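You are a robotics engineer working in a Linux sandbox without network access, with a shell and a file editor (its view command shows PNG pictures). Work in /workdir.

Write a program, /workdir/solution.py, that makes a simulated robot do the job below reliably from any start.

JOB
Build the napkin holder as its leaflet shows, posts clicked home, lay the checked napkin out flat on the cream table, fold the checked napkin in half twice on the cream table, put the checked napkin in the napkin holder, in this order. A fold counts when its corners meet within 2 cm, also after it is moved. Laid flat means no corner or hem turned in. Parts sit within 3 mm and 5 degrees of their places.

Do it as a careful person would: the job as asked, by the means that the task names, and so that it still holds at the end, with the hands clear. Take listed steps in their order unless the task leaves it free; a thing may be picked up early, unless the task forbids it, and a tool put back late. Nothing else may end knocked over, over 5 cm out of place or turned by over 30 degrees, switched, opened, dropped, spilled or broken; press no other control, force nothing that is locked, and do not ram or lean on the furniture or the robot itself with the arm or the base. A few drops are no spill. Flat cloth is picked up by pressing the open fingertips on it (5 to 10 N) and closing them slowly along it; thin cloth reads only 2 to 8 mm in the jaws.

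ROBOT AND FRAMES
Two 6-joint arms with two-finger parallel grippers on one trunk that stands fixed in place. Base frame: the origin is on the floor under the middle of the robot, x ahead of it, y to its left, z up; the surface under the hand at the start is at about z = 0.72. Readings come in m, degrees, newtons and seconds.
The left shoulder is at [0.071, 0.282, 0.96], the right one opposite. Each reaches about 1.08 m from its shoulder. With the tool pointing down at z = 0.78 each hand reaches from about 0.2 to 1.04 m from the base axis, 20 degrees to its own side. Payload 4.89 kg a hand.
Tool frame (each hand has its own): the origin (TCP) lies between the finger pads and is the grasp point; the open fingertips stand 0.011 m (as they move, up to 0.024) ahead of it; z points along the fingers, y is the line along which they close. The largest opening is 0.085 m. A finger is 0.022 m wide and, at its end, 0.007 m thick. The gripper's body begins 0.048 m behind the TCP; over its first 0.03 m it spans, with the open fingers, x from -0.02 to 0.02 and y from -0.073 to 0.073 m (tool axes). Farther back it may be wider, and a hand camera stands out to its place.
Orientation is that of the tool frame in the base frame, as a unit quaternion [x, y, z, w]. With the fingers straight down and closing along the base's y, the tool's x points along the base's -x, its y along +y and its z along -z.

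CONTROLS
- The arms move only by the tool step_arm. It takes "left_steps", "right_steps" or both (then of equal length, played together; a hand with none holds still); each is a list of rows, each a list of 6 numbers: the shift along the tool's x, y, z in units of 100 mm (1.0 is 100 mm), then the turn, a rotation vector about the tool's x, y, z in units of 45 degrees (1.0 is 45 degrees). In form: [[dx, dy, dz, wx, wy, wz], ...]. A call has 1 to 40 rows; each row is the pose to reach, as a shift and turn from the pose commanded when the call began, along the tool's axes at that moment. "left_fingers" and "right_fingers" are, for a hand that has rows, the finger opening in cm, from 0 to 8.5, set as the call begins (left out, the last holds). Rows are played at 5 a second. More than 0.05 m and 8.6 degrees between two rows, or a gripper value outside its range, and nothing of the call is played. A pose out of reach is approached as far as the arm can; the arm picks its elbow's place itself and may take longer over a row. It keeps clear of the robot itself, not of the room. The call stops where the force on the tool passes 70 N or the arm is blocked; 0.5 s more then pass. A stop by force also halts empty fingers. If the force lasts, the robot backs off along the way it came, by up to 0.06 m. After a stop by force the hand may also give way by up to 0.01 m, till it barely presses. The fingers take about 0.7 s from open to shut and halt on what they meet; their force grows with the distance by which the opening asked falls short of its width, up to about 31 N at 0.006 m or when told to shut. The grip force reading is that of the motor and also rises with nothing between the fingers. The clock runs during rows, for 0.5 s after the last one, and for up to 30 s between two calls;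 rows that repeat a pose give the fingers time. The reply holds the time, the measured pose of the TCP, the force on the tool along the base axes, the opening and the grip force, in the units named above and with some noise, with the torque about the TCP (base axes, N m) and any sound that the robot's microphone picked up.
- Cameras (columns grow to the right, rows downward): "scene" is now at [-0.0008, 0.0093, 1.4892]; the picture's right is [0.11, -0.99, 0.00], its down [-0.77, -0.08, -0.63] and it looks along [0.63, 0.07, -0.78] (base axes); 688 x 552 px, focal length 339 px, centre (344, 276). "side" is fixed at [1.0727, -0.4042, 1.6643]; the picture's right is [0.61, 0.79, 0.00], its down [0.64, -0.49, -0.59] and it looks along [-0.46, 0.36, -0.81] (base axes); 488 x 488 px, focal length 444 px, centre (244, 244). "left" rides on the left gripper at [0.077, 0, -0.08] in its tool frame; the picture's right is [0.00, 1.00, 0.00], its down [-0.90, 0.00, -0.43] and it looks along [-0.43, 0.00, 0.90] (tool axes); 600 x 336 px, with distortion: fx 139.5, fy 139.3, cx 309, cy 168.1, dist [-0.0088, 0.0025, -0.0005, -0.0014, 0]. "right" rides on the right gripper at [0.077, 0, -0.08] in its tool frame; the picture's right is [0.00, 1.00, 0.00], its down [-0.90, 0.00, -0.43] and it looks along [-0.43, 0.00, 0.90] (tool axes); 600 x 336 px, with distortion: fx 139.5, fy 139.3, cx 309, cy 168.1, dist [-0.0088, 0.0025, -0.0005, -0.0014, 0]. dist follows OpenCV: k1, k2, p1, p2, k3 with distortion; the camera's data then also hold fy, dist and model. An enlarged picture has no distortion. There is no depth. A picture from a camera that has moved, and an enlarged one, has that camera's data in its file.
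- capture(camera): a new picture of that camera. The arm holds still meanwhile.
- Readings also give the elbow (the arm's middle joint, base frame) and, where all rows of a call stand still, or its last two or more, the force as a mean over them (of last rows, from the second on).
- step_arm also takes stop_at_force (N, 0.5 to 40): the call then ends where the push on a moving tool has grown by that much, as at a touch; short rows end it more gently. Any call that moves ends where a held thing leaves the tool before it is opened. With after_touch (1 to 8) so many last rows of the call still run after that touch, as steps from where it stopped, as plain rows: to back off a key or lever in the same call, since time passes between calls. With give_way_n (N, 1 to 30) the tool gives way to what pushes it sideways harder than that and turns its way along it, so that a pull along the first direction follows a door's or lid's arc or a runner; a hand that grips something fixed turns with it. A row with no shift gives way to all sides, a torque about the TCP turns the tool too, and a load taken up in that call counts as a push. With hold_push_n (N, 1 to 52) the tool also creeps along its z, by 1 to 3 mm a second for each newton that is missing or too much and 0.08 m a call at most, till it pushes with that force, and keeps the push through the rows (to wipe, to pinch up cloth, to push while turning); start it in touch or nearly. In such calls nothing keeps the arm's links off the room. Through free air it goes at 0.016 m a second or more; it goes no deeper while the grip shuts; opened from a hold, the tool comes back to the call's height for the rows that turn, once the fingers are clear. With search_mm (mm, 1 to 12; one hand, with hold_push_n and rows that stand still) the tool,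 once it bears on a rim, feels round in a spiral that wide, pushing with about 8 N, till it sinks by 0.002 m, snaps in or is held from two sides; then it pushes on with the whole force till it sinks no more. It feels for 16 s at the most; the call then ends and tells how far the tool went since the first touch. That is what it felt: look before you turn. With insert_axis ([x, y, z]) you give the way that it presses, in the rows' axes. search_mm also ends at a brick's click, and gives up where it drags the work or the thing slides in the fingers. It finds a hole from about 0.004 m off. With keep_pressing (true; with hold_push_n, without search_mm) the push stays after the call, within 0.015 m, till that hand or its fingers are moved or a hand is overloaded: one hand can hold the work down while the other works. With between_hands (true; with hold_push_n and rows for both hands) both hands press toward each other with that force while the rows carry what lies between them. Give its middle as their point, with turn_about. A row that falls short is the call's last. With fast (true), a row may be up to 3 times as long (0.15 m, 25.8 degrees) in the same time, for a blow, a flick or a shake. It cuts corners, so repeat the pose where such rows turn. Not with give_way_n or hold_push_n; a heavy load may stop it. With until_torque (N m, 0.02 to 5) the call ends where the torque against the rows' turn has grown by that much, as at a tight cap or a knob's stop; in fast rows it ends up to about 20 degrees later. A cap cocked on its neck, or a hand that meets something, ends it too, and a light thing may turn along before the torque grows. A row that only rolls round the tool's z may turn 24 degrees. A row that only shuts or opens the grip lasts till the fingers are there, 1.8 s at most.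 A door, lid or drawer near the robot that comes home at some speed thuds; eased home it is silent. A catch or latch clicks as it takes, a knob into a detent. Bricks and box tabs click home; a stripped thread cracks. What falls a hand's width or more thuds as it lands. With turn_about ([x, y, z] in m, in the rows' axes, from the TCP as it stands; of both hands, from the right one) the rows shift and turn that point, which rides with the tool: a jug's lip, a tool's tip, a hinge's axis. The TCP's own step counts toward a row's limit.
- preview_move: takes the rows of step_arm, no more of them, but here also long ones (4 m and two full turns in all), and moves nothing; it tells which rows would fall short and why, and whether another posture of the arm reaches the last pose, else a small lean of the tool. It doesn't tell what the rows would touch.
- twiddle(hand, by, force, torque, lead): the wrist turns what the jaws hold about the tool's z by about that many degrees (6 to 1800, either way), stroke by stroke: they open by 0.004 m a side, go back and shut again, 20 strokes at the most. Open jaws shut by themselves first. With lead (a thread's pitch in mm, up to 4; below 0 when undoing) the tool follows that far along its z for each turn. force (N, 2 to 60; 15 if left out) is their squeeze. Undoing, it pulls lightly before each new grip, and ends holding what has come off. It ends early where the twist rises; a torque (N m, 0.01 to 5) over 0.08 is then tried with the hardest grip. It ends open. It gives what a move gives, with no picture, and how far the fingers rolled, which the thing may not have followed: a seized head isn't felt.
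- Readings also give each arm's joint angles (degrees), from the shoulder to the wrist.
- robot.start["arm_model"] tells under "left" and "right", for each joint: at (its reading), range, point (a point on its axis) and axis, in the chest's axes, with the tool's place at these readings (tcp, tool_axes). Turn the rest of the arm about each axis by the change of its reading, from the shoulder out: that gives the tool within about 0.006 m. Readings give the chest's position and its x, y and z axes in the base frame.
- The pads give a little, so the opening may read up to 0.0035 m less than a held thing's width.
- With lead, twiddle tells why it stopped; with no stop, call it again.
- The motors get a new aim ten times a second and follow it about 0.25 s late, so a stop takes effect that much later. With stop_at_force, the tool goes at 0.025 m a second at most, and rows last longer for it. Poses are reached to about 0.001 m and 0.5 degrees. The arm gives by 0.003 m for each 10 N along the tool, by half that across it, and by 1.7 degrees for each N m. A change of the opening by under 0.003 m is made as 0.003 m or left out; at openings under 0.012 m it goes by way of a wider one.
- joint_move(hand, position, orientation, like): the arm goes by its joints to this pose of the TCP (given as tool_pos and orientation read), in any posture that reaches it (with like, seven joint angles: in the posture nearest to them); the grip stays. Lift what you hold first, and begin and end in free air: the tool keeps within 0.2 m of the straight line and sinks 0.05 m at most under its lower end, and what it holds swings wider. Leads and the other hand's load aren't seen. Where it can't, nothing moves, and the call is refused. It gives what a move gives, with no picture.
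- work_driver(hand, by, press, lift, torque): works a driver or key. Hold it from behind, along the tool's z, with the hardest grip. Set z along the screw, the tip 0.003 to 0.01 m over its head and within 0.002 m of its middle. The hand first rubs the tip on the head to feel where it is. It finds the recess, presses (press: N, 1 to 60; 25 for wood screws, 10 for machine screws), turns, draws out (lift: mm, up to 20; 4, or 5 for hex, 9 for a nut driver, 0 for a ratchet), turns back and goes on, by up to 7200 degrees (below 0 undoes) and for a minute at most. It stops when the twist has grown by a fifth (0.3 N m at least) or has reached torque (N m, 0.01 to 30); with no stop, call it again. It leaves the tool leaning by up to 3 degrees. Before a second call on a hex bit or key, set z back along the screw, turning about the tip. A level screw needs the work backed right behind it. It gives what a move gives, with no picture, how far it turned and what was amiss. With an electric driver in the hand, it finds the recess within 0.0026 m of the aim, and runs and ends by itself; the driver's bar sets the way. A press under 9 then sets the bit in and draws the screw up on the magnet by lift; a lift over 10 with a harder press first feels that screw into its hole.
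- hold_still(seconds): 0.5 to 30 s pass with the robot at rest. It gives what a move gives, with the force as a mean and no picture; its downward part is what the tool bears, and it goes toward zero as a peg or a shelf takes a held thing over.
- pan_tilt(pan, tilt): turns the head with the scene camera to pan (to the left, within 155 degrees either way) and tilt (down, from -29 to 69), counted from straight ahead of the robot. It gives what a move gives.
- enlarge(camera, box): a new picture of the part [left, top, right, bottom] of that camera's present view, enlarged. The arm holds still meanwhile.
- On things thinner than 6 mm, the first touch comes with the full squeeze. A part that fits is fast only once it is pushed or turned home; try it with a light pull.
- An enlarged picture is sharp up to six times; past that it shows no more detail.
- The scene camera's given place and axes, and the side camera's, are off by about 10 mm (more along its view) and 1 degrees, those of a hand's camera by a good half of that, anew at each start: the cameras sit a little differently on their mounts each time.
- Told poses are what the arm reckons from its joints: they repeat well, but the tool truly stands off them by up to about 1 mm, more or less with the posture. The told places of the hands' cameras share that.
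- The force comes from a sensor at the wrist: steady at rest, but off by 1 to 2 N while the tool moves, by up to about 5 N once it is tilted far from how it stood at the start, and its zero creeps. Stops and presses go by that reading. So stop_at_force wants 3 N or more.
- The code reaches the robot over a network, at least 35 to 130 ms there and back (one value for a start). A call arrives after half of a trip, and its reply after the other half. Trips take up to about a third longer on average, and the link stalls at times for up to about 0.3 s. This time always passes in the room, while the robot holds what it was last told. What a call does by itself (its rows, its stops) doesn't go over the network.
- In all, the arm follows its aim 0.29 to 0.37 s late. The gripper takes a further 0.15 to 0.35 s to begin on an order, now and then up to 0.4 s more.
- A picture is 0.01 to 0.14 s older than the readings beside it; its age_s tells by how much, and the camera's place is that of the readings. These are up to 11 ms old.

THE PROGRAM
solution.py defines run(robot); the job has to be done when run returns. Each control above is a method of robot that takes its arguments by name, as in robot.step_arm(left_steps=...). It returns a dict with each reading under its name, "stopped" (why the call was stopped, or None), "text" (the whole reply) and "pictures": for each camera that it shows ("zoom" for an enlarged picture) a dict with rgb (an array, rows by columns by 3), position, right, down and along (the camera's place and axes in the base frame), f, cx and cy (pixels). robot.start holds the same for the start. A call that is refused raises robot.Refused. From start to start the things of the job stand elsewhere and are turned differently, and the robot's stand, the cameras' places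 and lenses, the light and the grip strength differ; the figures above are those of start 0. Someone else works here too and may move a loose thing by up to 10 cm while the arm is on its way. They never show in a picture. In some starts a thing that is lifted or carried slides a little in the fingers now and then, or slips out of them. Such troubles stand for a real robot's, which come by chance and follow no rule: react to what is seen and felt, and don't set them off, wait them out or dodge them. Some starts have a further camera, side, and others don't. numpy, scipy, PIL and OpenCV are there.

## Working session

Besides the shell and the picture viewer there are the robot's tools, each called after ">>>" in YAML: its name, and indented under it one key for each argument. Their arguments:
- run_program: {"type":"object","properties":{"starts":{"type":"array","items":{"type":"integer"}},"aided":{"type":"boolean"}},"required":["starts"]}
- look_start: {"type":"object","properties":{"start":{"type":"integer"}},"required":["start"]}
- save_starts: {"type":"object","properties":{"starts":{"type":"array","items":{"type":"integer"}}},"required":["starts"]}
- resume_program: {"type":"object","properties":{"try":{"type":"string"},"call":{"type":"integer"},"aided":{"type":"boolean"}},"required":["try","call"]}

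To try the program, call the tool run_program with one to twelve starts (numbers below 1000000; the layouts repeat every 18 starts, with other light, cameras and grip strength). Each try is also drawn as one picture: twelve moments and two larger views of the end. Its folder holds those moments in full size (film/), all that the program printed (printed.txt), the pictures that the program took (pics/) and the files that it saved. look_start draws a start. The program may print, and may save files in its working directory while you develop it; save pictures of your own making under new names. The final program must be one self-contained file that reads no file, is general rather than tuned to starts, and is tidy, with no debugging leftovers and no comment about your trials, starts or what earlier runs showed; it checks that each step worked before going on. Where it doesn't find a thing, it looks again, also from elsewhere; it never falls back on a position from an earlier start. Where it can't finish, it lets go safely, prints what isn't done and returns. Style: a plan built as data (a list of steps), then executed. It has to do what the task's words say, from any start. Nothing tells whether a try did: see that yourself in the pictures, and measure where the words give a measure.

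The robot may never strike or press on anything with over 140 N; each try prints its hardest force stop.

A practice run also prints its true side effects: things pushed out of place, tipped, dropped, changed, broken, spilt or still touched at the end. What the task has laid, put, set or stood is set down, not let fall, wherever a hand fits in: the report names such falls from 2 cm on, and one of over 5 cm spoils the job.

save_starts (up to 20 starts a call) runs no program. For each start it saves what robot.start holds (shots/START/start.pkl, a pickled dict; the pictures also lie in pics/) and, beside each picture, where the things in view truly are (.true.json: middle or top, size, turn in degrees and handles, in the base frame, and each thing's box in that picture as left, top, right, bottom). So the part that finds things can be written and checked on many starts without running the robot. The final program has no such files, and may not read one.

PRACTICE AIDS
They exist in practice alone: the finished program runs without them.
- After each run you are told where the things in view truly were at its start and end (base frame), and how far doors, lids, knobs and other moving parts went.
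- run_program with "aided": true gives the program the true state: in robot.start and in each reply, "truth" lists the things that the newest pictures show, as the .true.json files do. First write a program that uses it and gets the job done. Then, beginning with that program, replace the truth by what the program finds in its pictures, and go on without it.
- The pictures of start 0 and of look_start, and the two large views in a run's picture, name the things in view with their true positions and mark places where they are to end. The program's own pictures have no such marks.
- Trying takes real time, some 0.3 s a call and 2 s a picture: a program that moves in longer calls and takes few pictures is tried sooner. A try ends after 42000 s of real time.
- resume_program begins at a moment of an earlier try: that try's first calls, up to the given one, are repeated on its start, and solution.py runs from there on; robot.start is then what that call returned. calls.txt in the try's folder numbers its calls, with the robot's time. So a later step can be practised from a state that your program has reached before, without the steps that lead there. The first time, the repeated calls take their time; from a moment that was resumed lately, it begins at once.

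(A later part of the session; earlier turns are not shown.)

```bash
cd /workdir; ls; wc -l src/*
```

```text
cl.py
ds.py
edit.py
last.sh
lg.py
lib.py
mk.py
mkdev.sh
mock.py
mont.py
pics
rs.py
runs
shots
show.sh
solution.py
src
st.py
start0
strip.py
t1.py
t2.py
t3.py
t4.py
t5.py
t6.py
t7.py
t8.py
t9.py
tmp
   291 src/bench.py
   513 src/build.py
    74 src/cl0.py
    52 src/cl1.py
   542 src/cloth.py
   244 src/core.py
    50 src/d1.py
   179 src/dev.py
    82 src/dev0.py
     4 src/dev2.py
    21 src/e1.py
    24 src/e10.py
    18 src/e11.py
    19 src/e12.py
    40 src/e13.py
    37 src/e14.py
    27 src/e15.py
    42 src/e16.py
    38 src/e17.py
    42 src/e18.py
    31 src/e19.py
    16 src/e2.py
    48 src/e20.py
    16 src/e21.py
    79 src/e22.py
     5 src/e23.py
    59 src/e24.py
    98 src/e25.py
   102 src/e26.py
    12 src/e27.py
    80 src/e28.py
     8 src/e29.py
    26 src/e3.py
    17 src/e4.py
    19 src/e5.py
    14 src/e6.py
    36 src/e7.py
    35 src/e8.py
    17 src/e9.py
    72 src/eye.py
    92 src/face.py
   163 src/find.py
   156 src/fit.py
   381 src/flat.py
   397 src/fold.py
   345 src/hands.py
    14 src/m1.py
    14 src/m2.py
    65 src/main.py
   153 src/outline.py
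    75 src/page.py
    86 src/room.py
    47 src/rs.py
    20 src/x1.py
    11 src/x2.py
    65 src/x3.py
    12 src/x4.py
  5225 total
```

```bash
cd /workdir; cat src/fold.py
```

```text
# ---------------------------------------------------------------- folding the napkin

HALF, STRIPE, HEM, JAMMED = 0.156, 0.0064, 0.009, 0.0045
# Stops as (way from the middle of the folded napkin's place, height, share of the lean).
LANDING = ((-0.17, 0.188, 0), (-0.16, 0.15, 0), (-0.06, 0.109, 0), (0.026, 0.028, 0.57))
Manner = collections.namedtuple("Manner", "width stretch landing leaving")
HALVING = Manner(SIDE, 0.01, LANDING + ((0.057, 0.008, 1),), ((0.09, 0.022, 0.85), (0.082, 0.04, 0.3), (0.07, 0.04, 0)))
QUARTERING = Manner(SIDE / 2, 0.004, LANDING + ((0.057, 0.004, 1), (0.054, 0.008, 1)), ((0.045, 0.06, 0),))
Fold = collections.namedtuple("Fold", "cost holds tools spin way centre lean manner")


def line_pinches(bench, ends, acrosses, gaps=(0.012,), hem=STILL):
    """The ways for both hands to raise a small, even pleat at the two ends of a line. Where two hems lie on each other at its
    first end, facing the way `hem`, only the fingertips' corners press on them, which drives the lower one too."""
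    return two_handed(bench, [Hold(end, across, STILL, 0.038, lean=lean) for end, across, lean in zip(ends, acrosses, (hem, STILL))], gaps)


def swinging(bench, tools, place, spin, height, spread=0.0):
    """The stops that carry the hanging napkin to that place and turn it on the way."""
    start = held_line(tools)[0]
    for share in np.linspace(0, 1, 2 + int(abs(spin) / 25))[:-1]:
        yield swung(bench, tools, start + share * (at_height(place, TABLE) - start) + UP * height, share * spin, spread=spread)


def fold_course(bench, plan, tools, spread=0.0):
    """The stops that hang the halves up, those that draw them onto the table, the front one underneath, and those
    that take the open fingers off them."""
    def along(path):
        return (swung(bench, tools, plan.centre + plan.way * s + UP * z, plan.spin, plan.way, plan.lean * leaned, spread)
                for s, z, leaned in path)

    lifting = swinging(bench, tools, plan.centre + plan.way * LANDING[0][0], plan.spin, LANDING[0][1], spread)
    return lifting, along(plan.manner.landing), along(plan.manner.leaving)


def best_fold(bench, starts, manner, sequel):
    """The cheapest fold that the arms can do, or None. `starts` holds (cost, holds, tools, front); `sequel` tells the cost
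    of the step that follows a fold."""
    blocks, plans, known, best = bench.blocks(), [], {}, None
    for angle, x, y in itertools.product(range(0, 360, 30), (0, -0.04, -0.08, 0.05), (0, -0.05, 0.06, 0.12)):
        way, centre = direction(angle), bench.spot + vec(x, y, 0)
        foot = rim_of(centre + way * LANDING[0][0], way, 0, manner.width)
        if min(clearance(bench, rim_of(centre, way, HALF + 0.01, manner.width), blocks[1:]), leeway(foot, blocks[1:])) > 0.01:
            for (cost, holds, tools, front), lean in itertools.product(starts, (35, 20)):
                spin = wrap(angle - heading(front))
                if abs(spin) < 115:
                    cost += 2 * norm(centre - bench.spot) + abs(spin) * manner.width / 33 + abs(wrap(angle, 90)) / 200 + (35 - lean) / 20
                    plans.append(Fold(cost, holds, tools, spin, way, centre, lean, manner))
    for plan in sorted(plans, key=lambda plan: plan.cost):
        if best is not None and plan.cost > best.cost - 0.1:
            break
        key = id(plan.centre)
        if plan.cost + known.get(key, 0) < (best.cost if best else np.inf) and passes(
                bench, plan.tools, itertools.chain(*fold_course(bench, plan, plan.tools)), blocks):
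            if key not in known:
                known[key] = sequel(plan)
            if plan.cost + known[key] < (best.cost if best else np.inf):
                best = plan._replace(cost=plan.cost + known[key])
    return best


def first_fold(bench, napkin):
    starts = []
    for k in range(2):
        a, b, c, d = np.roll(napkin.corners, -k, 0)
        ends = np.array([a + b, d + c]) / 2
        inward = unit(ends[1] - ends[0]) * 0.03
        for cost, holds, tools in line_pinches(bench, ends + (inward, -inward), (unit(b - a), unit(c - d)), (0.012, 0.07)):
            starts += [(0.5 * cost, holds, tools, np.cross(UP, inward) * sense) for sense in (1, -1)]

    def sequel(plan):
        pinches = line_pinches(bench, plan.centre + np.outer((1, -1), plan.way) * (HALF / 2 - 0.015), [np.cross(UP, plan.way)] * 2)
        return 2 * max(0.05, min((cost for cost, _, _ in pinches), default=np.inf) - 0.7)

    return best_fold(bench, starts, HALVING, sequel)


def second_starts(bench, napkin):
    middle, long, short = napkin.box()
    ends = np.array([np.mean([napkin.edge(middle + short * k, long * sense) for k in (-0.3, 0.3)], axis=0) for sense in (1, -1)])
    hem, across = unit(short) * np.sign(short @ bench.hems[0]), unit(ends[0] - ends[1])
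    points = [napkin.edge(ends.mean(0), out) - out * inset for out, inset in ((hem, 0), (-hem, 0.012))]
    return [(0.7 * cost, holds, tools, np.cross(UP, hem) * sense)
            for cost, holds, tools in line_pinches(bench, points, (across, across), (0.012, 0.045), hem) for sense in (1, -1)]


def second_fold(bench, napkin):
    """The same grip has to take the napkin on into the holder."""
    def sequel(plan):
        *_, tools = fold_course(bench, plan, plan.tools)[2]
        return 0 if any(stowings(bench, [(0, None, tools, plan.way)])) else np.inf

    starts = [(plan.cost, *start[1:]) for start in second_starts(bench, napkin) for plan in itertools.islice(stowings(bench, [start]), 1)]
    return best_fold(bench, starts, QUARTERING, sequel)


def stripe_offset(view, point, across, along):
    """How far from the point, along `across`, the clearest white stripe lies, or None; it is looked at over the stretch `along`."""
    offsets = np.arange(-0.024, 0.0245, 0.001)
    places = point + np.outer(offsets, across)[:, None] + np.outer(np.linspace(0, 1, 15), along)
    profile = ndimage.gaussian_filter1d(np.median(view.sample(view.project(places), view.logs[..., 0]), axis=1), 1.5)
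    ridge = profile[7:-7] - np.maximum(profile[:-14], profile[14:])
    weights = np.maximum(ridge - ridge.max() / 2, 0)
    return float(offsets[7:-7] @ weights / weights.sum()) if ridge.max() > 0.12 else None


def hem_offset(view, point, out):
    """How far out from the point the cloth ends."""
    offsets = np.arange(-0.015, 0.03, 0.0005)
    places = point + np.outer(offsets, out)[:, None] + np.outer(np.linspace(-0.024, 0.024, 17), np.cross(UP, out))
    red, _, blue = untinted(view)
    profile = np.median(view.sample(view.project(places), blue - red), axis=1)
    bare = profile[-6:].mean()
    end = np.flatnonzero(profile > bare + 0.1).max(initial=0)
    return offsets[np.flatnonzero(profile > (bare + profile[max(0, end - 6)]) / 2).max(initial=0)]


def centred(bench, napkin, hand, tool, hold):
    """The tool pose moved so that the napkin's middle line lies midway between the fingers, and leaning fingers press just
    inside the hem. That line is the edge of the middle stripe which faces the white hem."""
    view = bench.eyes[hand].look(area(hold.point, 0.06, 0))
    offset = stripe_offset(view, hold.point, hold.across, unit(napkin.middle - hold.point) * 0.025)
    if offset is not None:
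        white = np.sign(napkin.paleness(hold.across) - napkin.paleness(-hold.across))
        tool = shifted(tool, hold.across * (offset + white * STRIPE / 2))
    note('centred', hand, offset, round(napkin.paleness(hold.across) - napkin.paleness(-hold.across), 2))
    if hold.lean.any():
        tool = shifted(tool, hold.lean * (np.clip(hem_offset(view, hold.point, hold.lean), -0.008, 0.014) - HEM))
        note('hem', hem_offset(view, hold.point, hold.lean), 'white' * bool(napkin.paleness(hold.lean) > 0.15))
    return tool


def pinch_line(bench, tools, holds):
    """Pinch all the layers at both ends of the line; tells whether the hands hold them. While a layer stays flat or the
    pleat jams, the fingers smooth it out again and take another bite."""
    rig, hem = bench.rig, sum(hold.lean for hold in holds.values())
    push = FIRM if hem.any() else PUSH
    # Coming down on a slant, the fingertips lay the edge of the first fold over outward.
    press_on(bench, tools, push, -hem * 0.008)
    for next_bite in (0.046, 0.048, 0.04, 0.048, 0.06):
        if pinch(bench, holds, push) and all(TWO_LAYERS * hold.lean.any() < rig.opening(hand) < JAMMED for hand, hold in holds.items()):
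            return True
        dbg_tip(bench, 'thin', bench.hems, STILL)
        rig.stay(HANDS, 5, hold_push_n=push)
        rig.stay(HANDS, 6, fingers=next_bite, hold_push_n=push)
        bench.pinches = []
    return False


def take_fold(bench, napkin, plan):
    """Pinch all the napkin's layers as the plan says; tells the ways in which its open sides will face once it is turned."""
    if plan is None:
        raise Spoilt("the napkin does not lie as it should, or not within reach")
    holds, hems = plan.holds, bench.hems
    dbg_plan('fold', plan.tools)
    note('plan', round(plan.cost, 2), 'spin', round(plan.spin), 'way', round(heading(plan.way)), plan.lean)
    hover(bench, plan.tools, holds)
    for _ in range(2):
        check_unmoved(bench, "left", napkin)
        if pinch_line(bench, {hand: centred(bench, napkin, hand, tool, holds[hand]) for hand, tool in plan.tools.items()}, holds):
            dbg_tip(bench, 'shut', hems, STILL)
            bench.hems = []
            return [turn(UP, plan.spin) @ hem for hem in hems]
        move_hands(bench, [raised(present(bench, HANDS), 0.04)], 0.1)
        glide(bench, [raised(plan.tools, 0.1)], 0.12, fingers=holds["left"].bite)
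    raise Spoilt("the fingers do not catch all the layers")


def press_flat(bench, way):
    """Press the pleat under the fingertips down, which leans that way."""
    bench.rig.stay(HANDS, 1, fingers=0.004)
    tools = {hand: touching(at_height(apply(tool, UP * TIP), TABLE), tool[:3, :3]) for hand, tool in present(bench, HANDS).items()}
    press_on(bench, tools, PUSH, way * 0.008)
    move_hands(bench, [raised(present(bench, HANDS), 0.06)], 0.12)


def fold(bench, napkin, plan):
    """Pinch up the middle line, so that the halves hang together, draw them onto the table and open the fingers; tells the
    stops that lead on from there."""
    hems, tools = take_fold(bench, napkin, plan), present(bench, HANDS)
    carry(bench, [next(fold_course(bench, plan, tools)[0])], 0.12)
    lifting, landing, leaving = map(list, fold_course(bench, plan, tools, draw_taut(bench, plan.manner.stretch)))
    dbg_tip(bench, 'hang', hems, -UP * 0.15)
    bench.napkin, bench.trail = plan.centre, -plan.way
    carry(bench, lifting[1:] + landing, 0.1)
    dbg_hands(bench, 'down', HANDS[:1])
    release(bench, 0.022)
    dbg_tip(bench, 'loose', hems, -plan.way * 0.16, 3)
    bench.hems = hems + [-plan.way]
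    return leaving


def halved(bench, napkin):
    return len(bench.hems) == 1 and napkin.measures(SIDE, SIDE / 2)


def see_half(bench):
    napkin = last_seen(bench)
    if not halved(bench, napkin):
        raise Spoilt("the halves do not meet")
    return napkin


def fold_once(bench):
    napkin = last_seen(bench)
    plan = first_fold(bench, napkin) if napkin.flat else None
    move_hands(bench, fold(bench, napkin, plan), 0.1)
    press_flat(bench, plan.way)
    lift_off(bench, HANDS)
    bench.seen = see_half(bench)


def fold_again(bench):
    """The open fingers stay about the fold, ready to take it on to the holder."""
    napkin = see_half(bench)
    bench.onward = fold(bench, napkin, second_fold(bench, napkin))
    bench.rig.stay(HANDS, 10)


# ---------------------------------------------------------------- putting it away

# Stops as (way from the holder's middle, height, lean).
OVER_WALL = ((-0.165, 0.22, 0), (-0.165, 0.175, 0), (-0.1, 0.16, 10), (-0.03, 0.112, 20))
INTO_HOLDER = ((0.022, 0.064, 20), (0.052, 0.036, 12), (0.066, 0.022, 4))
OUT_OF_HOLDER = ((0.07, 0.034, 2), (0.076, 0.066, 0), (0.076, 0.14, 0))
Stowing = collections.namedtuple("Stowing", "cost tools spin way shift")


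def stow_course(bench, plan):
    """The stops that hang the folded napkin up before the holder, those that draw it over its side, which bends its end back,
    those that lay it down, and those that take the open fingers off it."""
    def along(path):
        return (swung(bench, plan.tools, middle + plan.way * s + UP * z, plan.spin, plan.way, lean, slack=30) for s, z, lean in path)

    middle = at_height(bench.holder[:3, 3], TABLE)
    lifting = swinging(bench, plan.tools, middle + plan.way * OVER_WALL[0][0], plan.spin, OVER_WALL[0][1])
    return itertools.chain(lifting, along(OVER_WALL[:1])), along(OVER_WALL[1:]), along(INTO_HOLDER), along(OUT_OF_HOLDER)


def with_holder_slid(bench, shift):
    imagined = copy.copy(bench)
    imagined.holder = shifted(bench.holder, shift)
    return imagined


def stowings(bench, starts, shifts=(STILL,)):
    """The ways, cheapest first, to take the napkin from one of the starts into the holder, slid by one of the shifts."""
    plans = []
    for (cost, _, tools, front), k, shift in itertools.product(starts, range(4), shifts):
        way = direction(heading(bench.holder[:3, 0]) + 90 * k)
        stretch = max(norm((bench.holder[:3, 3] + shift + way * 0.07 - bench.rig.arms[hand].root)[:2]) for hand in tools)
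        # Other things may lie close behind the holder and to its right.
        spin, crowded = wrap(heading(way) - heading(front)), max(0, way[1], -way[0])
        if abs(spin) < 115:
            cost += abs(spin) / 200 + 1.5 * crowded + 0.15 * np.count_nonzero(shift) + norm(shift) + 6 * max(0, stretch - 0.91)
            plans.append(Stowing(cost, tools, spin, way, shift))
    for plan in sorted(plans, key=lambda plan: plan.cost):
        imagined = with_holder_slid(bench, plan.shift)
        if passes(imagined, plan.tools, itertools.chain(*stow_course(imagined, plan)), imagined.blocks()):
            yield plan


def holder_shifts(bench, napkin):
    """The ways to slide the holder toward the robot's middle that keep it on the table and off the napkin."""
    yield STILL
    for x, y in itertools.product((0, -0.04, -0.08, -0.11), (0.06, 0.12, 0.17, 0.22, 0.27)):
        imagined = with_holder_slid(bench, vec(x, y, 0))
        plate = rim_of(imagined.holder[:3, 3], imagined.holder[:3, 0], *SLAB.half[:2] * 2)
        if min(inside(bench.table, plate).min() + 0.02, leeway(plate, bench.fixtures()[1:])) > 0.003 \
                and not on_holder(imagined, napkin.rim, 0.03).any():
            yield vec(x, y, 0)


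def best_shift(bench, napkin):
    """How the holder is to be slid so that the halved napkin can be folded and taken on into it, or None."""
    plans = stowings(bench, second_starts(bench, napkin), list(holder_shifts(bench, napkin)))
    return next((plan.shift for plan in plans if second_fold(with_holder_slid(bench, plan.shift), napkin)), None)


def fetch_holder(bench):
    """Turn the halved napkin lengthwise, so that the hands work side by side, and slide the holder to where both reach it."""
    napkin = see_half(bench)
    askew = wrap(heading(napkin.box()[1]), 180)
    shift = best_shift(bench, napkin) if abs(askew) < 25 else None
    if shift is None:
        turn_napkin(bench, napkin, pivot(bench), -askew)
        napkin = see_half(bench)
        shift = best_shift(bench, napkin)
    note('plan fetch', shift)
    if shift is None:
        raise Spoilt("the hands cannot take the napkin from there to the holder")
    for seat, way in ((NEAR_SLAT, AHEAD), (LEFT_SLAT, LEFT)):
        if shift @ way:
            pull_holder(bench, seat, shift * way)
    if not shift.any():
        check_holder(bench)
    bench.seen = napkin


def put_away(bench):
    """Shut the fingers on the last fold again and lay the napkin in the holder."""
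    rising, hems, bench.onward = bench.onward, bench.hems, None
    plan = rising and next(stowings(bench, [(0, None, rising[-1], -hems[-1])]), None)
    note('plan', plan and (round(plan.cost, 2), round(plan.spin), round(heading(plan.way))))
    if not plan or not shut(bench, HANDS):
        raise Spoilt("the fingers have lost the fold")
    dbg_hands(bench, 'shut', HANDS)
    lifting, crossing, landing, leaving = map(list, stow_course(bench, plan))
    bench.hems = []
    carry(bench, rising + lifting, 0.1)
    dbg_tip(bench, 'stow', hems, -UP * 0.15)
    if not any(track_holder(copy.copy(bench), [bench.eyes[hand].look(holder_box(bench))]) for hand in HANDS[::-1]):
        raise Spoilt("the holder is no longer where it was")
    carry(bench, crossing, 0.1)
    bench.napkin = at_height(bench.holder[:3, 3], TABLE)
    carry(bench, landing, 0.025, stop_at_force=15)
    dbg_hands(bench, 'in', HANDS)
    release(bench, 0.022)
    move_hands(bench, leaving, 0.1)
    bench.hems = [turn(UP, plan.spin) @ hem for hem in hems]
    lift_off(bench, HANDS)


# ---------------------------------------------------------------- checking the corners

def close_up(view, tip):
    """A fine map about that tip, with how blue and how bright it is and where the napkin's dye shows."""
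    plan = Plan(tip, 0.06, 0.0003, tip[2])
    pixels = view.project(plan.grid()).clip(0, vec(*view.rgb.shape[1::-1]) - 2)
    red, green, blue = (ndimage.gaussian_filter(view.sample(pixels, colour), 1) for colour in untinted(view))
    dyed = ndimage.binary_opening(blue - red > 0.45, iterations=8)
    if not dyed.any():
        raise Trouble("the napkin's corner does not show")
    return plan, blue - red, green, dyed


def corner_rim(view, tip):
    """The napkin's outline about that tip. Against the holder's plate, a white hem in shadow shows only by its brink."""
    plan, tint, light, dyed = close_up(view, tip)
    beside = abs(ndimage.distance_transform_edt(~dyed) * plan.cell - 0.02) < 0.012
    if tip[2] < PLATE_TOP:
        cloth = tint > np.median(tint[beside]) + 0.14
    else:
        plate, brink = beside & (tint > 0), light - ndimage.gaussian_filter(light, 4)
        pale = (light > np.percentile(light[plate], 70) + 0.35) | (brink > 0.012 + 3 * np.median(abs(brink[plate])))
        cloth = (pale | (tint > np.median(tint[plate]) + 0.13)) & ~ndimage.binary_dilation(tint < -0.15, iterations=4)
    cloth = ndimage.binary_closing(ndimage.binary_opening(cloth, np.ones((2, 2))), np.ones((5, 5)))
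    labels, _ = ndimage.label(ndimage.binary_opening(ndimage.binary_fill_holes(cloth), iterations=3))
    return plan.outline(labels == np.bincount(labels[dyed]).argmax(), 1.5)


def stagger(view, tip, out):
    """How far apart the layers' corners seem at the tip that points that way; each makes a step in the outline."""
    rim = corner_rim(view, tip)
    before, after = rim - np.roll(rim, 9, 0), np.roll(rim, -9, 0) - rim
    bend = np.degrees(np.arctan2(np.cross(before, after)[:, 2], (before * after).sum(1)))
    outward = (before - after) @ out > 0.55 * np.linalg.norm(before - after, axis=1)
    corners = rim[outward & (bend > 34) & (bend == ndimage.maximum_filter1d(bend, 13)) & (np.linalg.norm(rim - tip, axis=1) < 0.05)]
    dbg_steps(view, tip, rim, corners)
    return max((norm(np.cross(a - b, unit(tip - view.place))) for a in corners for b in corners), default=0.0)


def rise(above, slant, tip, out):
    """How far a corner stands up at the tip: in the slant view it seems to reach out farther than from above."""
    farther = (corner_rim(slant, tip) @ out).max() - (corner_rim(above, tip) @ out).max()
    return farther * (slant.place - tip)[2] / ((tip - slant.place) @ out)


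def slant_view(bench, tip, out):
    """A picture of the tip that points that way, from low over the napkin."""
    blocks = bench.blocks()
    for lean, angle, hand, side in itertools.product((0, 15, 30), (0, 25, -25, 45, -45), HANDS[::-1], (90, -90)):
        arm, eye = bench.rig.arms[hand], bench.eyes[hand]
        axes = leaning(arm.root - tip, lean) @ facing(heading(out) + angle + side)
        tool = pose(tip - direction(heading(out) + angle) * 0.21 + UP * 0.17 - axes @ eye.mount[:3, 3], axes)
        if bench.room(hand, tool, WIDE, blocks) > 0.012 and arm.margin(tool) > 8:
            bench.take_over(hand)
            bench.travel(hand, tool, fingers=WIDE)
            return eye.look(area(tip, 0.05))
    raise Trouble("no camera gets to the napkin's corner")


def check_corners(bench):
    """Make sure that the napkin lies in the holder with its four corners together."""
    napkin, out = see_napkin(bench), unit(sum(bench.hems))
    if not napkin.measures(SIDE / 2, SIDE / 2) or not on_holder(bench, napkin.rim, -0.015).all():
        raise Spoilt("the napkin does not lie neatly in the holder")
    tip = napkin.tip(out).place
    above, slant = look_down(bench, tip, 0.3, 0.06), slant_view(bench, tip, out)
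    # A corner that stands up counts for more, since it may hide others.
    spread = max(np.hypot(stagger(above, tip, out), 1.4 * rise(above, slant, tip, out)), stagger(slant, tip, out))
    dbg_result(bench, spread, 0)
    if spread > 0.018:
        raise Spoilt(f"the napkin's corners may lie {1000 * spread:.0f} mm apart")
    dbg_again()
```

```bash
cd /workdir; cat src/main.py; cat src/core.py; cat src/eye.py
```

```text
# ---------------------------------------------------------------- the plan

Step = collections.namedtuple("Step", "name action arguments recovery attempts")


def recover_napkin(bench):
    bench.seen = bench.onward = None
    free_hands(bench)


FRESH_START = Step("slide the holder aside", clear_spot, (), recover_napkin, 4)
PLAN = [
    Step("find the base and its parts", get_bearings, (), None, 3),
    Step("click the far left post home", fit_part, (("post", 0),), sort_out_parts, 6),
    Step("click the far right post home", fit_part, (("post", 3),), sort_out_parts, 6),
    Step("click the near left post home", fit_part, (("post", 1),), sort_out_parts, 6),
    Step("click the near right post home", fit_part, (("post", 2),), sort_out_parts, 6),
    Step("slide the left slat in", fit_part, (LEFT_SLAT,), sort_out_parts, 6),
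    Step("slide the right slat in", fit_part, (RIGHT_SLAT,), sort_out_parts, 6),
    Step("slide the near slat in", fit_part, (NEAR_SLAT,), sort_out_parts, 6),
    Step("slide the far slat in", fit_part, (FAR_SLAT,), sort_out_parts, 6),
    Step("find room for the napkin", choose_spot, (), None, 3),
    FRESH_START,
    Step("lay the napkin out flat", lay_flat, (), recover_napkin, 3),
    Step("fold the napkin in half", fold_once, (), recover_napkin, 10),
    Step("bring the holder near", fetch_holder, (), recover_napkin, 10),
    Step("fold the napkin in half again", fold_again, (), recover_napkin, 10),
    Step("put the napkin in the holder", put_away, (), recover_napkin, 8),
    Step("check that its corners meet", check_corners, (), recover_napkin, 8),
    Step("take the hands away", draw_back, (HANDS,), None, 2),
]


def work_through(bench, mishaps):
    """Carry the plan out, with new attempts where a step fails; tells the steps that are not done."""
    failures, index, recovery = collections.Counter(), 0, None
    while index < len(PLAN):
        step = PLAN[index]
        try:
            if recovery is not None:
                recovery(bench)
            note('STEP', step.name, round(time.time() - T0))
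            step.action(bench, *step.arguments)
            index, recovery = index + 1, None
        except mishaps as trouble:
            print(f"{step.name}: {trouble}")
            note('TROUBLE', trouble, '' if isinstance(trouble, Trouble) else traceback.format_exc())
            failures[step.name] += 1
            index, recovery = PLAN.index(FRESH_START) if isinstance(trouble, Spoilt) else index, step.recovery
            if failures[step.name] >= step.attempts:
                break
    return PLAN[index:]


def run(robot):
    bench, mishaps = Bench(robot), (Trouble, robot.Refused, ValueError, LookupError)
    undone = work_through(bench, mishaps)
    for let_go_of in (put_back, free_hands) if undone else ():
        try:
            let_go_of(bench)
        except mishaps as trouble:
            print(f"letting go: {trouble}")
    print("Not done: " + "; ".join(step.name for step in undone) if undone else "Done.")
import collections
import copy
import functools
import itertools
import re

import cv2
import numpy as np
from scipy import ndimage
from scipy.spatial.transform import Rotation

HANDS = ("left", "right")
SIDES = {"left": 1, "right": -1}
TABLE = 0.72
AHEAD, LEFT, UP = np.eye(3)
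DOWN = np.diag([-1.0, 1.0, -1.0])
TIP = 0.024


class Trouble(Exception):
    """A step did not work out."""


class Spoilt(Trouble):
    """The napkin has to be laid out anew."""


# ---------------------------------------------------------------- geometry

def other(hand):
    return HANDS[hand == "left"]


def vec(*values):
    return np.array(values, float)


def norm(v):
    return float(np.linalg.norm(v))


def unit(v):
    return np.asarray(v, float) / max(norm(v), 1e-12)


def at_height(p, z):
    return vec(p[0], p[1], z)


def heading(v):
    return float(np.degrees(np.arctan2(v[1], v[0])))


def direction(degrees):
    return vec(np.cos(np.radians(degrees)), np.sin(np.radians(degrees)), 0)


def wrap(degrees, period=360.0):
    return (degrees + period / 2) % period - period / 2


def rotation(rotvec):
    return cv2.Rodrigues(np.asarray(rotvec, float))[0]


def turn(axis, degrees):
    return rotation(unit(axis) * np.radians(degrees))


def pose(position, axes=None):
    frame = np.eye(4)
    frame[:3, 3] = position
    if axes is not None:
        frame[:3, :3] = axes
    return frame


def shifted(frame, shift):
    return pose(frame[:3, 3] + shift, frame[:3, :3])


def apply(frame, points):
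    return np.asarray(points) @ frame[:3, :3].T + frame[:3, 3]


def facing(yaw, tilt=0.0, lean=0.0):
    """Tool axes: fingers down and the camera's back towards `yaw`; `tilt` swings the fingertips
    forward about the closing line, `lean` swings them to the left."""
    return turn(UP, yaw) @ turn((1, 0, 0), lean) @ turn((0, 1, 0), -tilt) @ DOWN


def swing_and_yaw(axes):
    pivot = np.cross(-UP, axes[:, 2])
    swing = unit(pivot) * np.arctan2(norm(pivot), -axes[2, 2])
    return swing, heading(-(rotation(-swing) @ axes)[:, 0])


# ---------------------------------------------------------------- the arms

class Arm:
    """Closed-form inverse kinematics of one arm, elbow up, from the robot's own arm model."""

    def __init__(self, name, start):
        model = start["arm_model"][name]
        points = np.array(model["point"]) + start["chest position"]
        across = unit(model["axis"][1])
        flat = [p - across * (p @ across) for p in points]
        self.mirror = vec(1, -1 if name == "left" else 1, 1)
        self.root = points[0]
        self.upper, self.fore = norm(flat[3] - flat[1]), norm(flat[4] - flat[3])
        self.side = abs((points[5] - points[0]) @ across)
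        self.wrist = abs((points[6] - points[5]) @ unit(model["axis"][5]))
        self.hand = abs((np.array(model["tcp"]) - model["point"][5]) @ unit(model["axis"][6]))
        self.limits = np.delete(np.array(model["range"]), 2, 0)

    def solve(self, frame):
        """Joint angles and the places of shoulder, elbow, forearm's end and two wrist joints."""
        x, z = frame[:3, 0] * self.mirror, frame[:3, 2] * self.mirror
        centre = (frame[:3, 3] - self.root) * self.mirror - z * self.hand
        if np.hypot(*centre[:2]) < self.side + 0.05:
            return None
        pan = heading(centre) - np.degrees(np.arcsin(self.side / np.hypot(*centre[:2])))
        out, across = direction(pan), direction(pan + 90)
        link = unit(np.cross(z, across))
        end = centre - link * self.wrist - across * self.side
        bend = (end @ end - self.upper ** 2 - self.fore ** 2) / (2 * self.upper * self.fore)
        if abs(bend) >= 1:
            return None
        elbow = np.arccos(bend)
        lift = np.arctan2(end @ out, end[2]) - np.arctan2(self.fore * np.sin(elbow), self.upper + self.fore * bend)
        pitch = np.degrees(lift + elbow) - wrap(np.degrees(np.arctan2(link @ out, link[2])) - 90)
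        roll = np.degrees(np.arctan2(np.cross(x, link) @ z, -x @ link))
        angles = vec(pan, np.degrees(lift), np.degrees(elbow), pitch, np.degrees(np.arccos(z @ across)), roll)
        knee = self.upper * (out * np.sin(lift) + UP * np.cos(lift))
        places = np.array([across * self.side, knee, end, end + across * self.side, centre])
        return angles, places * self.mirror + self.root

    def margin(self, frame):
        """Degrees left to the nearest joint limit or singular posture; below 0 if out of reach."""
        solution = self.solve(frame)
        if solution is None:
            return -90.0
        q = solution[0]
        return float(min((q - self.limits[:, 0]).min(), (self.limits[:, 1] - q).min(),
                         q[2] - 10, q[4] - 20, 160 - q[4]))

    def yaw(self, frame):
        """The tool's yaw, counted so that a straight change of it keeps the last joint in range."""
        yaw = swing_and_yaw(frame[:3, :3])[1]
        solution = self.solve(frame)
        rough = heading(frame[:3, 3] - self.root) if solution is None else \
            (solution[0][0] - solution[0][5]) * self.mirror[1]
        return rough + wrap(yaw - rough)

    def line(self, begin, end):
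        """The pose as a function of the share of the way, and the turn in degrees."""
        swings = [swing_and_yaw(f[:3, :3])[0] for f in (begin, end)]
        yaws = [self.yaw(f) for f in (begin, end)]

        def between(s):
            axes = rotation(swings[0] + s * (swings[1] - swings[0])) @ facing(yaws[0] + s * (yaws[1] - yaws[0]))
            return pose(begin[:3, 3] + s * (end[:3, 3] - begin[:3, 3]), axes)

        stops = [between(s)[:3, :3] for s in np.linspace(0, 1, 5)]
        return between, 4 * max(np.degrees(Rotation.from_matrix(a.T @ b).magnitude())
                                for a, b in zip(stops, stops[1:]))


class Rig:
    """The robot's calls, in poses of the base frame."""

    def __init__(self, robot):
        self.robot = robot
        self.state, self.snaps = dict(robot.start), 0
        self.arms = {hand: Arm(hand, robot.start) for hand in HANDS}

    def call(self, name, **arguments):
        reply = getattr(self.robot, name)(**arguments)
        self.state.update(reply)
        self.snaps += bool(re.search(r"heard:.*(snap|click)", reply["text"]))
        return reply

    def tool(self, hand):
        return pose(self.state[hand + "_tool_pos"], Rotation.from_quat(self.state[hand + "_orientation"]).as_matrix())

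    def place(self, hand):
        return np.array(self.state[hand + "_tool_pos"])

    def force(self, hand):
        return np.array(self.state[hand + "_ft_force"])

    def opening(self, hand):
        return self.state[hand + "_opening"]

    def rows(self, paths, speed):
        """Cut the hands' paths, which have equally many stops, into rows that they play together."""
        rows = {hand: [] for hand in paths}
        last = {hand: self.tool(hand) for hand in paths}
        for stops in zip(*paths.values()):
            goal = dict(zip(paths, stops))
            lines = {hand: self.arms[hand].line(last[hand], goal[hand]) for hand in paths}
            count = max(max(norm(goal[h][:3, 3] - last[h][:3, 3]) * 5 / speed, lines[h][1] / 8.2) for h in paths)
            count = max(1, int(np.ceil(count - 0.02)))
            for hand in paths:
                rows[hand] += [lines[hand][0](k / count) for k in range(1, count + 1)]
            last = goal
        return rows

    def follow(self, paths, speed=0.24, fingers=None, rest=0, **options):
        """Move along straight pieces at `speed` (m/s); `fingers` is an opening in m."""
        rows = self.rows(paths, speed)
        rows = {hand: frames + frames[-1:] * rest for hand, frames in rows.items()}
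        origin, count = {hand: self.tool(hand) for hand in paths}, max(map(len, rows.values()))
        for first in range(0, count, 40):
            arguments = dict(options)
            for hand, frames in rows.items():
                steps = [np.linalg.inv(origin[hand]) @ frame for frame in frames[first:first + 40]]
                arguments[hand + "_steps"] = [
                    np.r_[s[:3, 3] * 10, Rotation.from_matrix(s[:3, :3]).as_rotvec() * 4 / np.pi].tolist()
                    for s in steps]
                origin[hand] = origin[hand] @ steps[-1]
                if fingers is not None:
                    arguments[hand + "_fingers"] = 100 * float(fingers)
            reply = self.call("step_arm", **arguments)
            # Cloth that only brushes off a finger ends a call too; the opening tells afterwards what is still held.
            parted = re.search(r"row (\d+).*left the tool", reply["stopped"] or "")
            if parted and count > 1:
                return self.follow({hand: frames[first + int(parted[1]) - 1:] for hand, frames in rows.items()}, speed, fingers, **options)
            if reply["stopped"]:
                break
        return reply

    def move(self, hand, *stops, **options):
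        return self.follow({hand: stops}, **options)

    def nudge(self, hand, shift, **options):
        return self.move(hand, shifted(self.tool(hand), shift), **options)

    def stay(self, hands, rows=2, fingers=None, **options):
        for hand in [hands] if isinstance(hands, str) else hands:
            options[hand + "_steps"] = [[0.0] * 6] * rows
            if fingers is not None:
                options[hand + "_fingers"] = 100 * float(fingers)
        return self.call("step_arm", **options)


# ---------------------------------------------------------------- pictures

class View:
    """An undistorted picture; `frame` holds the camera's place and its right, down and along axes."""

    def __init__(self, picture, trim=np.eye(4), white=None):
        self.rgb, self.white = picture["rgb"], white
        self.told = camera_frame(picture)
        self.frame = self.told @ trim
        self.f, self.centre = picture["f"], vec(picture["cx"], picture["cy"]) - 0.5
        self.logs = np.log(cv2.GaussianBlur(self.rgb.astype(np.float32), (0, 0), 0.7) + 12)
        self.fingers = []

    @property
    def place(self):
        return self.frame[:3, 3]

    def project(self, points):
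        local = (np.asarray(points) - self.place) @ self.frame[:3, :3]
        return self.centre + self.f * local[..., :2] / np.maximum(local[..., 2:], 1e-4)

    def scale(self, points):
        """Pixels to the metre at these points."""
        return self.f / np.maximum((points - self.place) @ self.frame[:3, 2], 0.02)

    def sample(self, pixels, image=None):
        """Colours at the pixels; NaN outside the picture."""
        image = self.rgb.astype(np.float32) if image is None else image
        grid = pixels.astype(np.float32).reshape(len(pixels), -1, 2)
        colours = cv2.remap(image, grid, None, cv2.INTER_LINEAR, borderValue=(np.nan,) * 3)
        return colours.reshape(pixels.shape[:-1] + image.shape[2:])


def camera_frame(picture):
    axes = np.column_stack([picture["right"], picture["down"], picture["along"]])
    return pose(picture["position"], Rotation.from_matrix(axes).as_matrix())


class Eye:
    """The camera on one hand; `trim` corrects its told place and `white` is the table's tint in it."""

    def __init__(self, rig, hand):
        self.rig, self.hand = rig, hand
        self.lens = View(rig.robot.start["pictures"][hand])
        self.mount = np.linalg.inv(rig.tool(hand)) @ self.lens.told
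        self.trim, self.white = np.eye(4), None

    def look(self, points=None):
        """An enlarged picture that takes in the points as far as it can, or else the whole view."""
        tool, size = self.rig.tool(self.hand), vec(*self.lens.rgb.shape[1::-1])
        low, high = vec(0, 0), size
        if points is not None:
            self.lens.frame = tool @ self.mount @ self.trim
            pixels = self.lens.project(points).clip(0, size)
            low, high = pixels.min(0), pixels.max(0)
        half = np.maximum((high - low) / 2, 24)
        middle = ((low + high) / 2).clip(half, size - half)
        box = np.r_[np.floor(middle - half), np.ceil(middle + half)].astype(int).tolist()
        picture = self.rig.call("enlarge", camera=self.hand, box=box)["pictures"]["zoom"]
        # The camera's place is reckoned from the tool's reading, so that the two can't disagree.
        place = self.rig.place(self.hand) + camera_frame(picture)[:3, :3] @ self.mount[:3, :3].T @ self.mount[:3, 3]
        view = View({**picture, "position": place}, self.trim, self.white)
        view.fingers = [(fingers_shape(round(self.rig.opening(self.hand), 3)), tool)]
        if self.white is None:
            view.white = self.white = table_white(view)
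        return view

    def aim(self, target, distance, axes, slope=0.2):
        """The tool pose with these axes whose camera sees the target, at that slope towards the fingers."""
        return pose(target - axes @ (unit((-slope, 0, 1)) * distance + self.mount[:3, 3]), axes)
```

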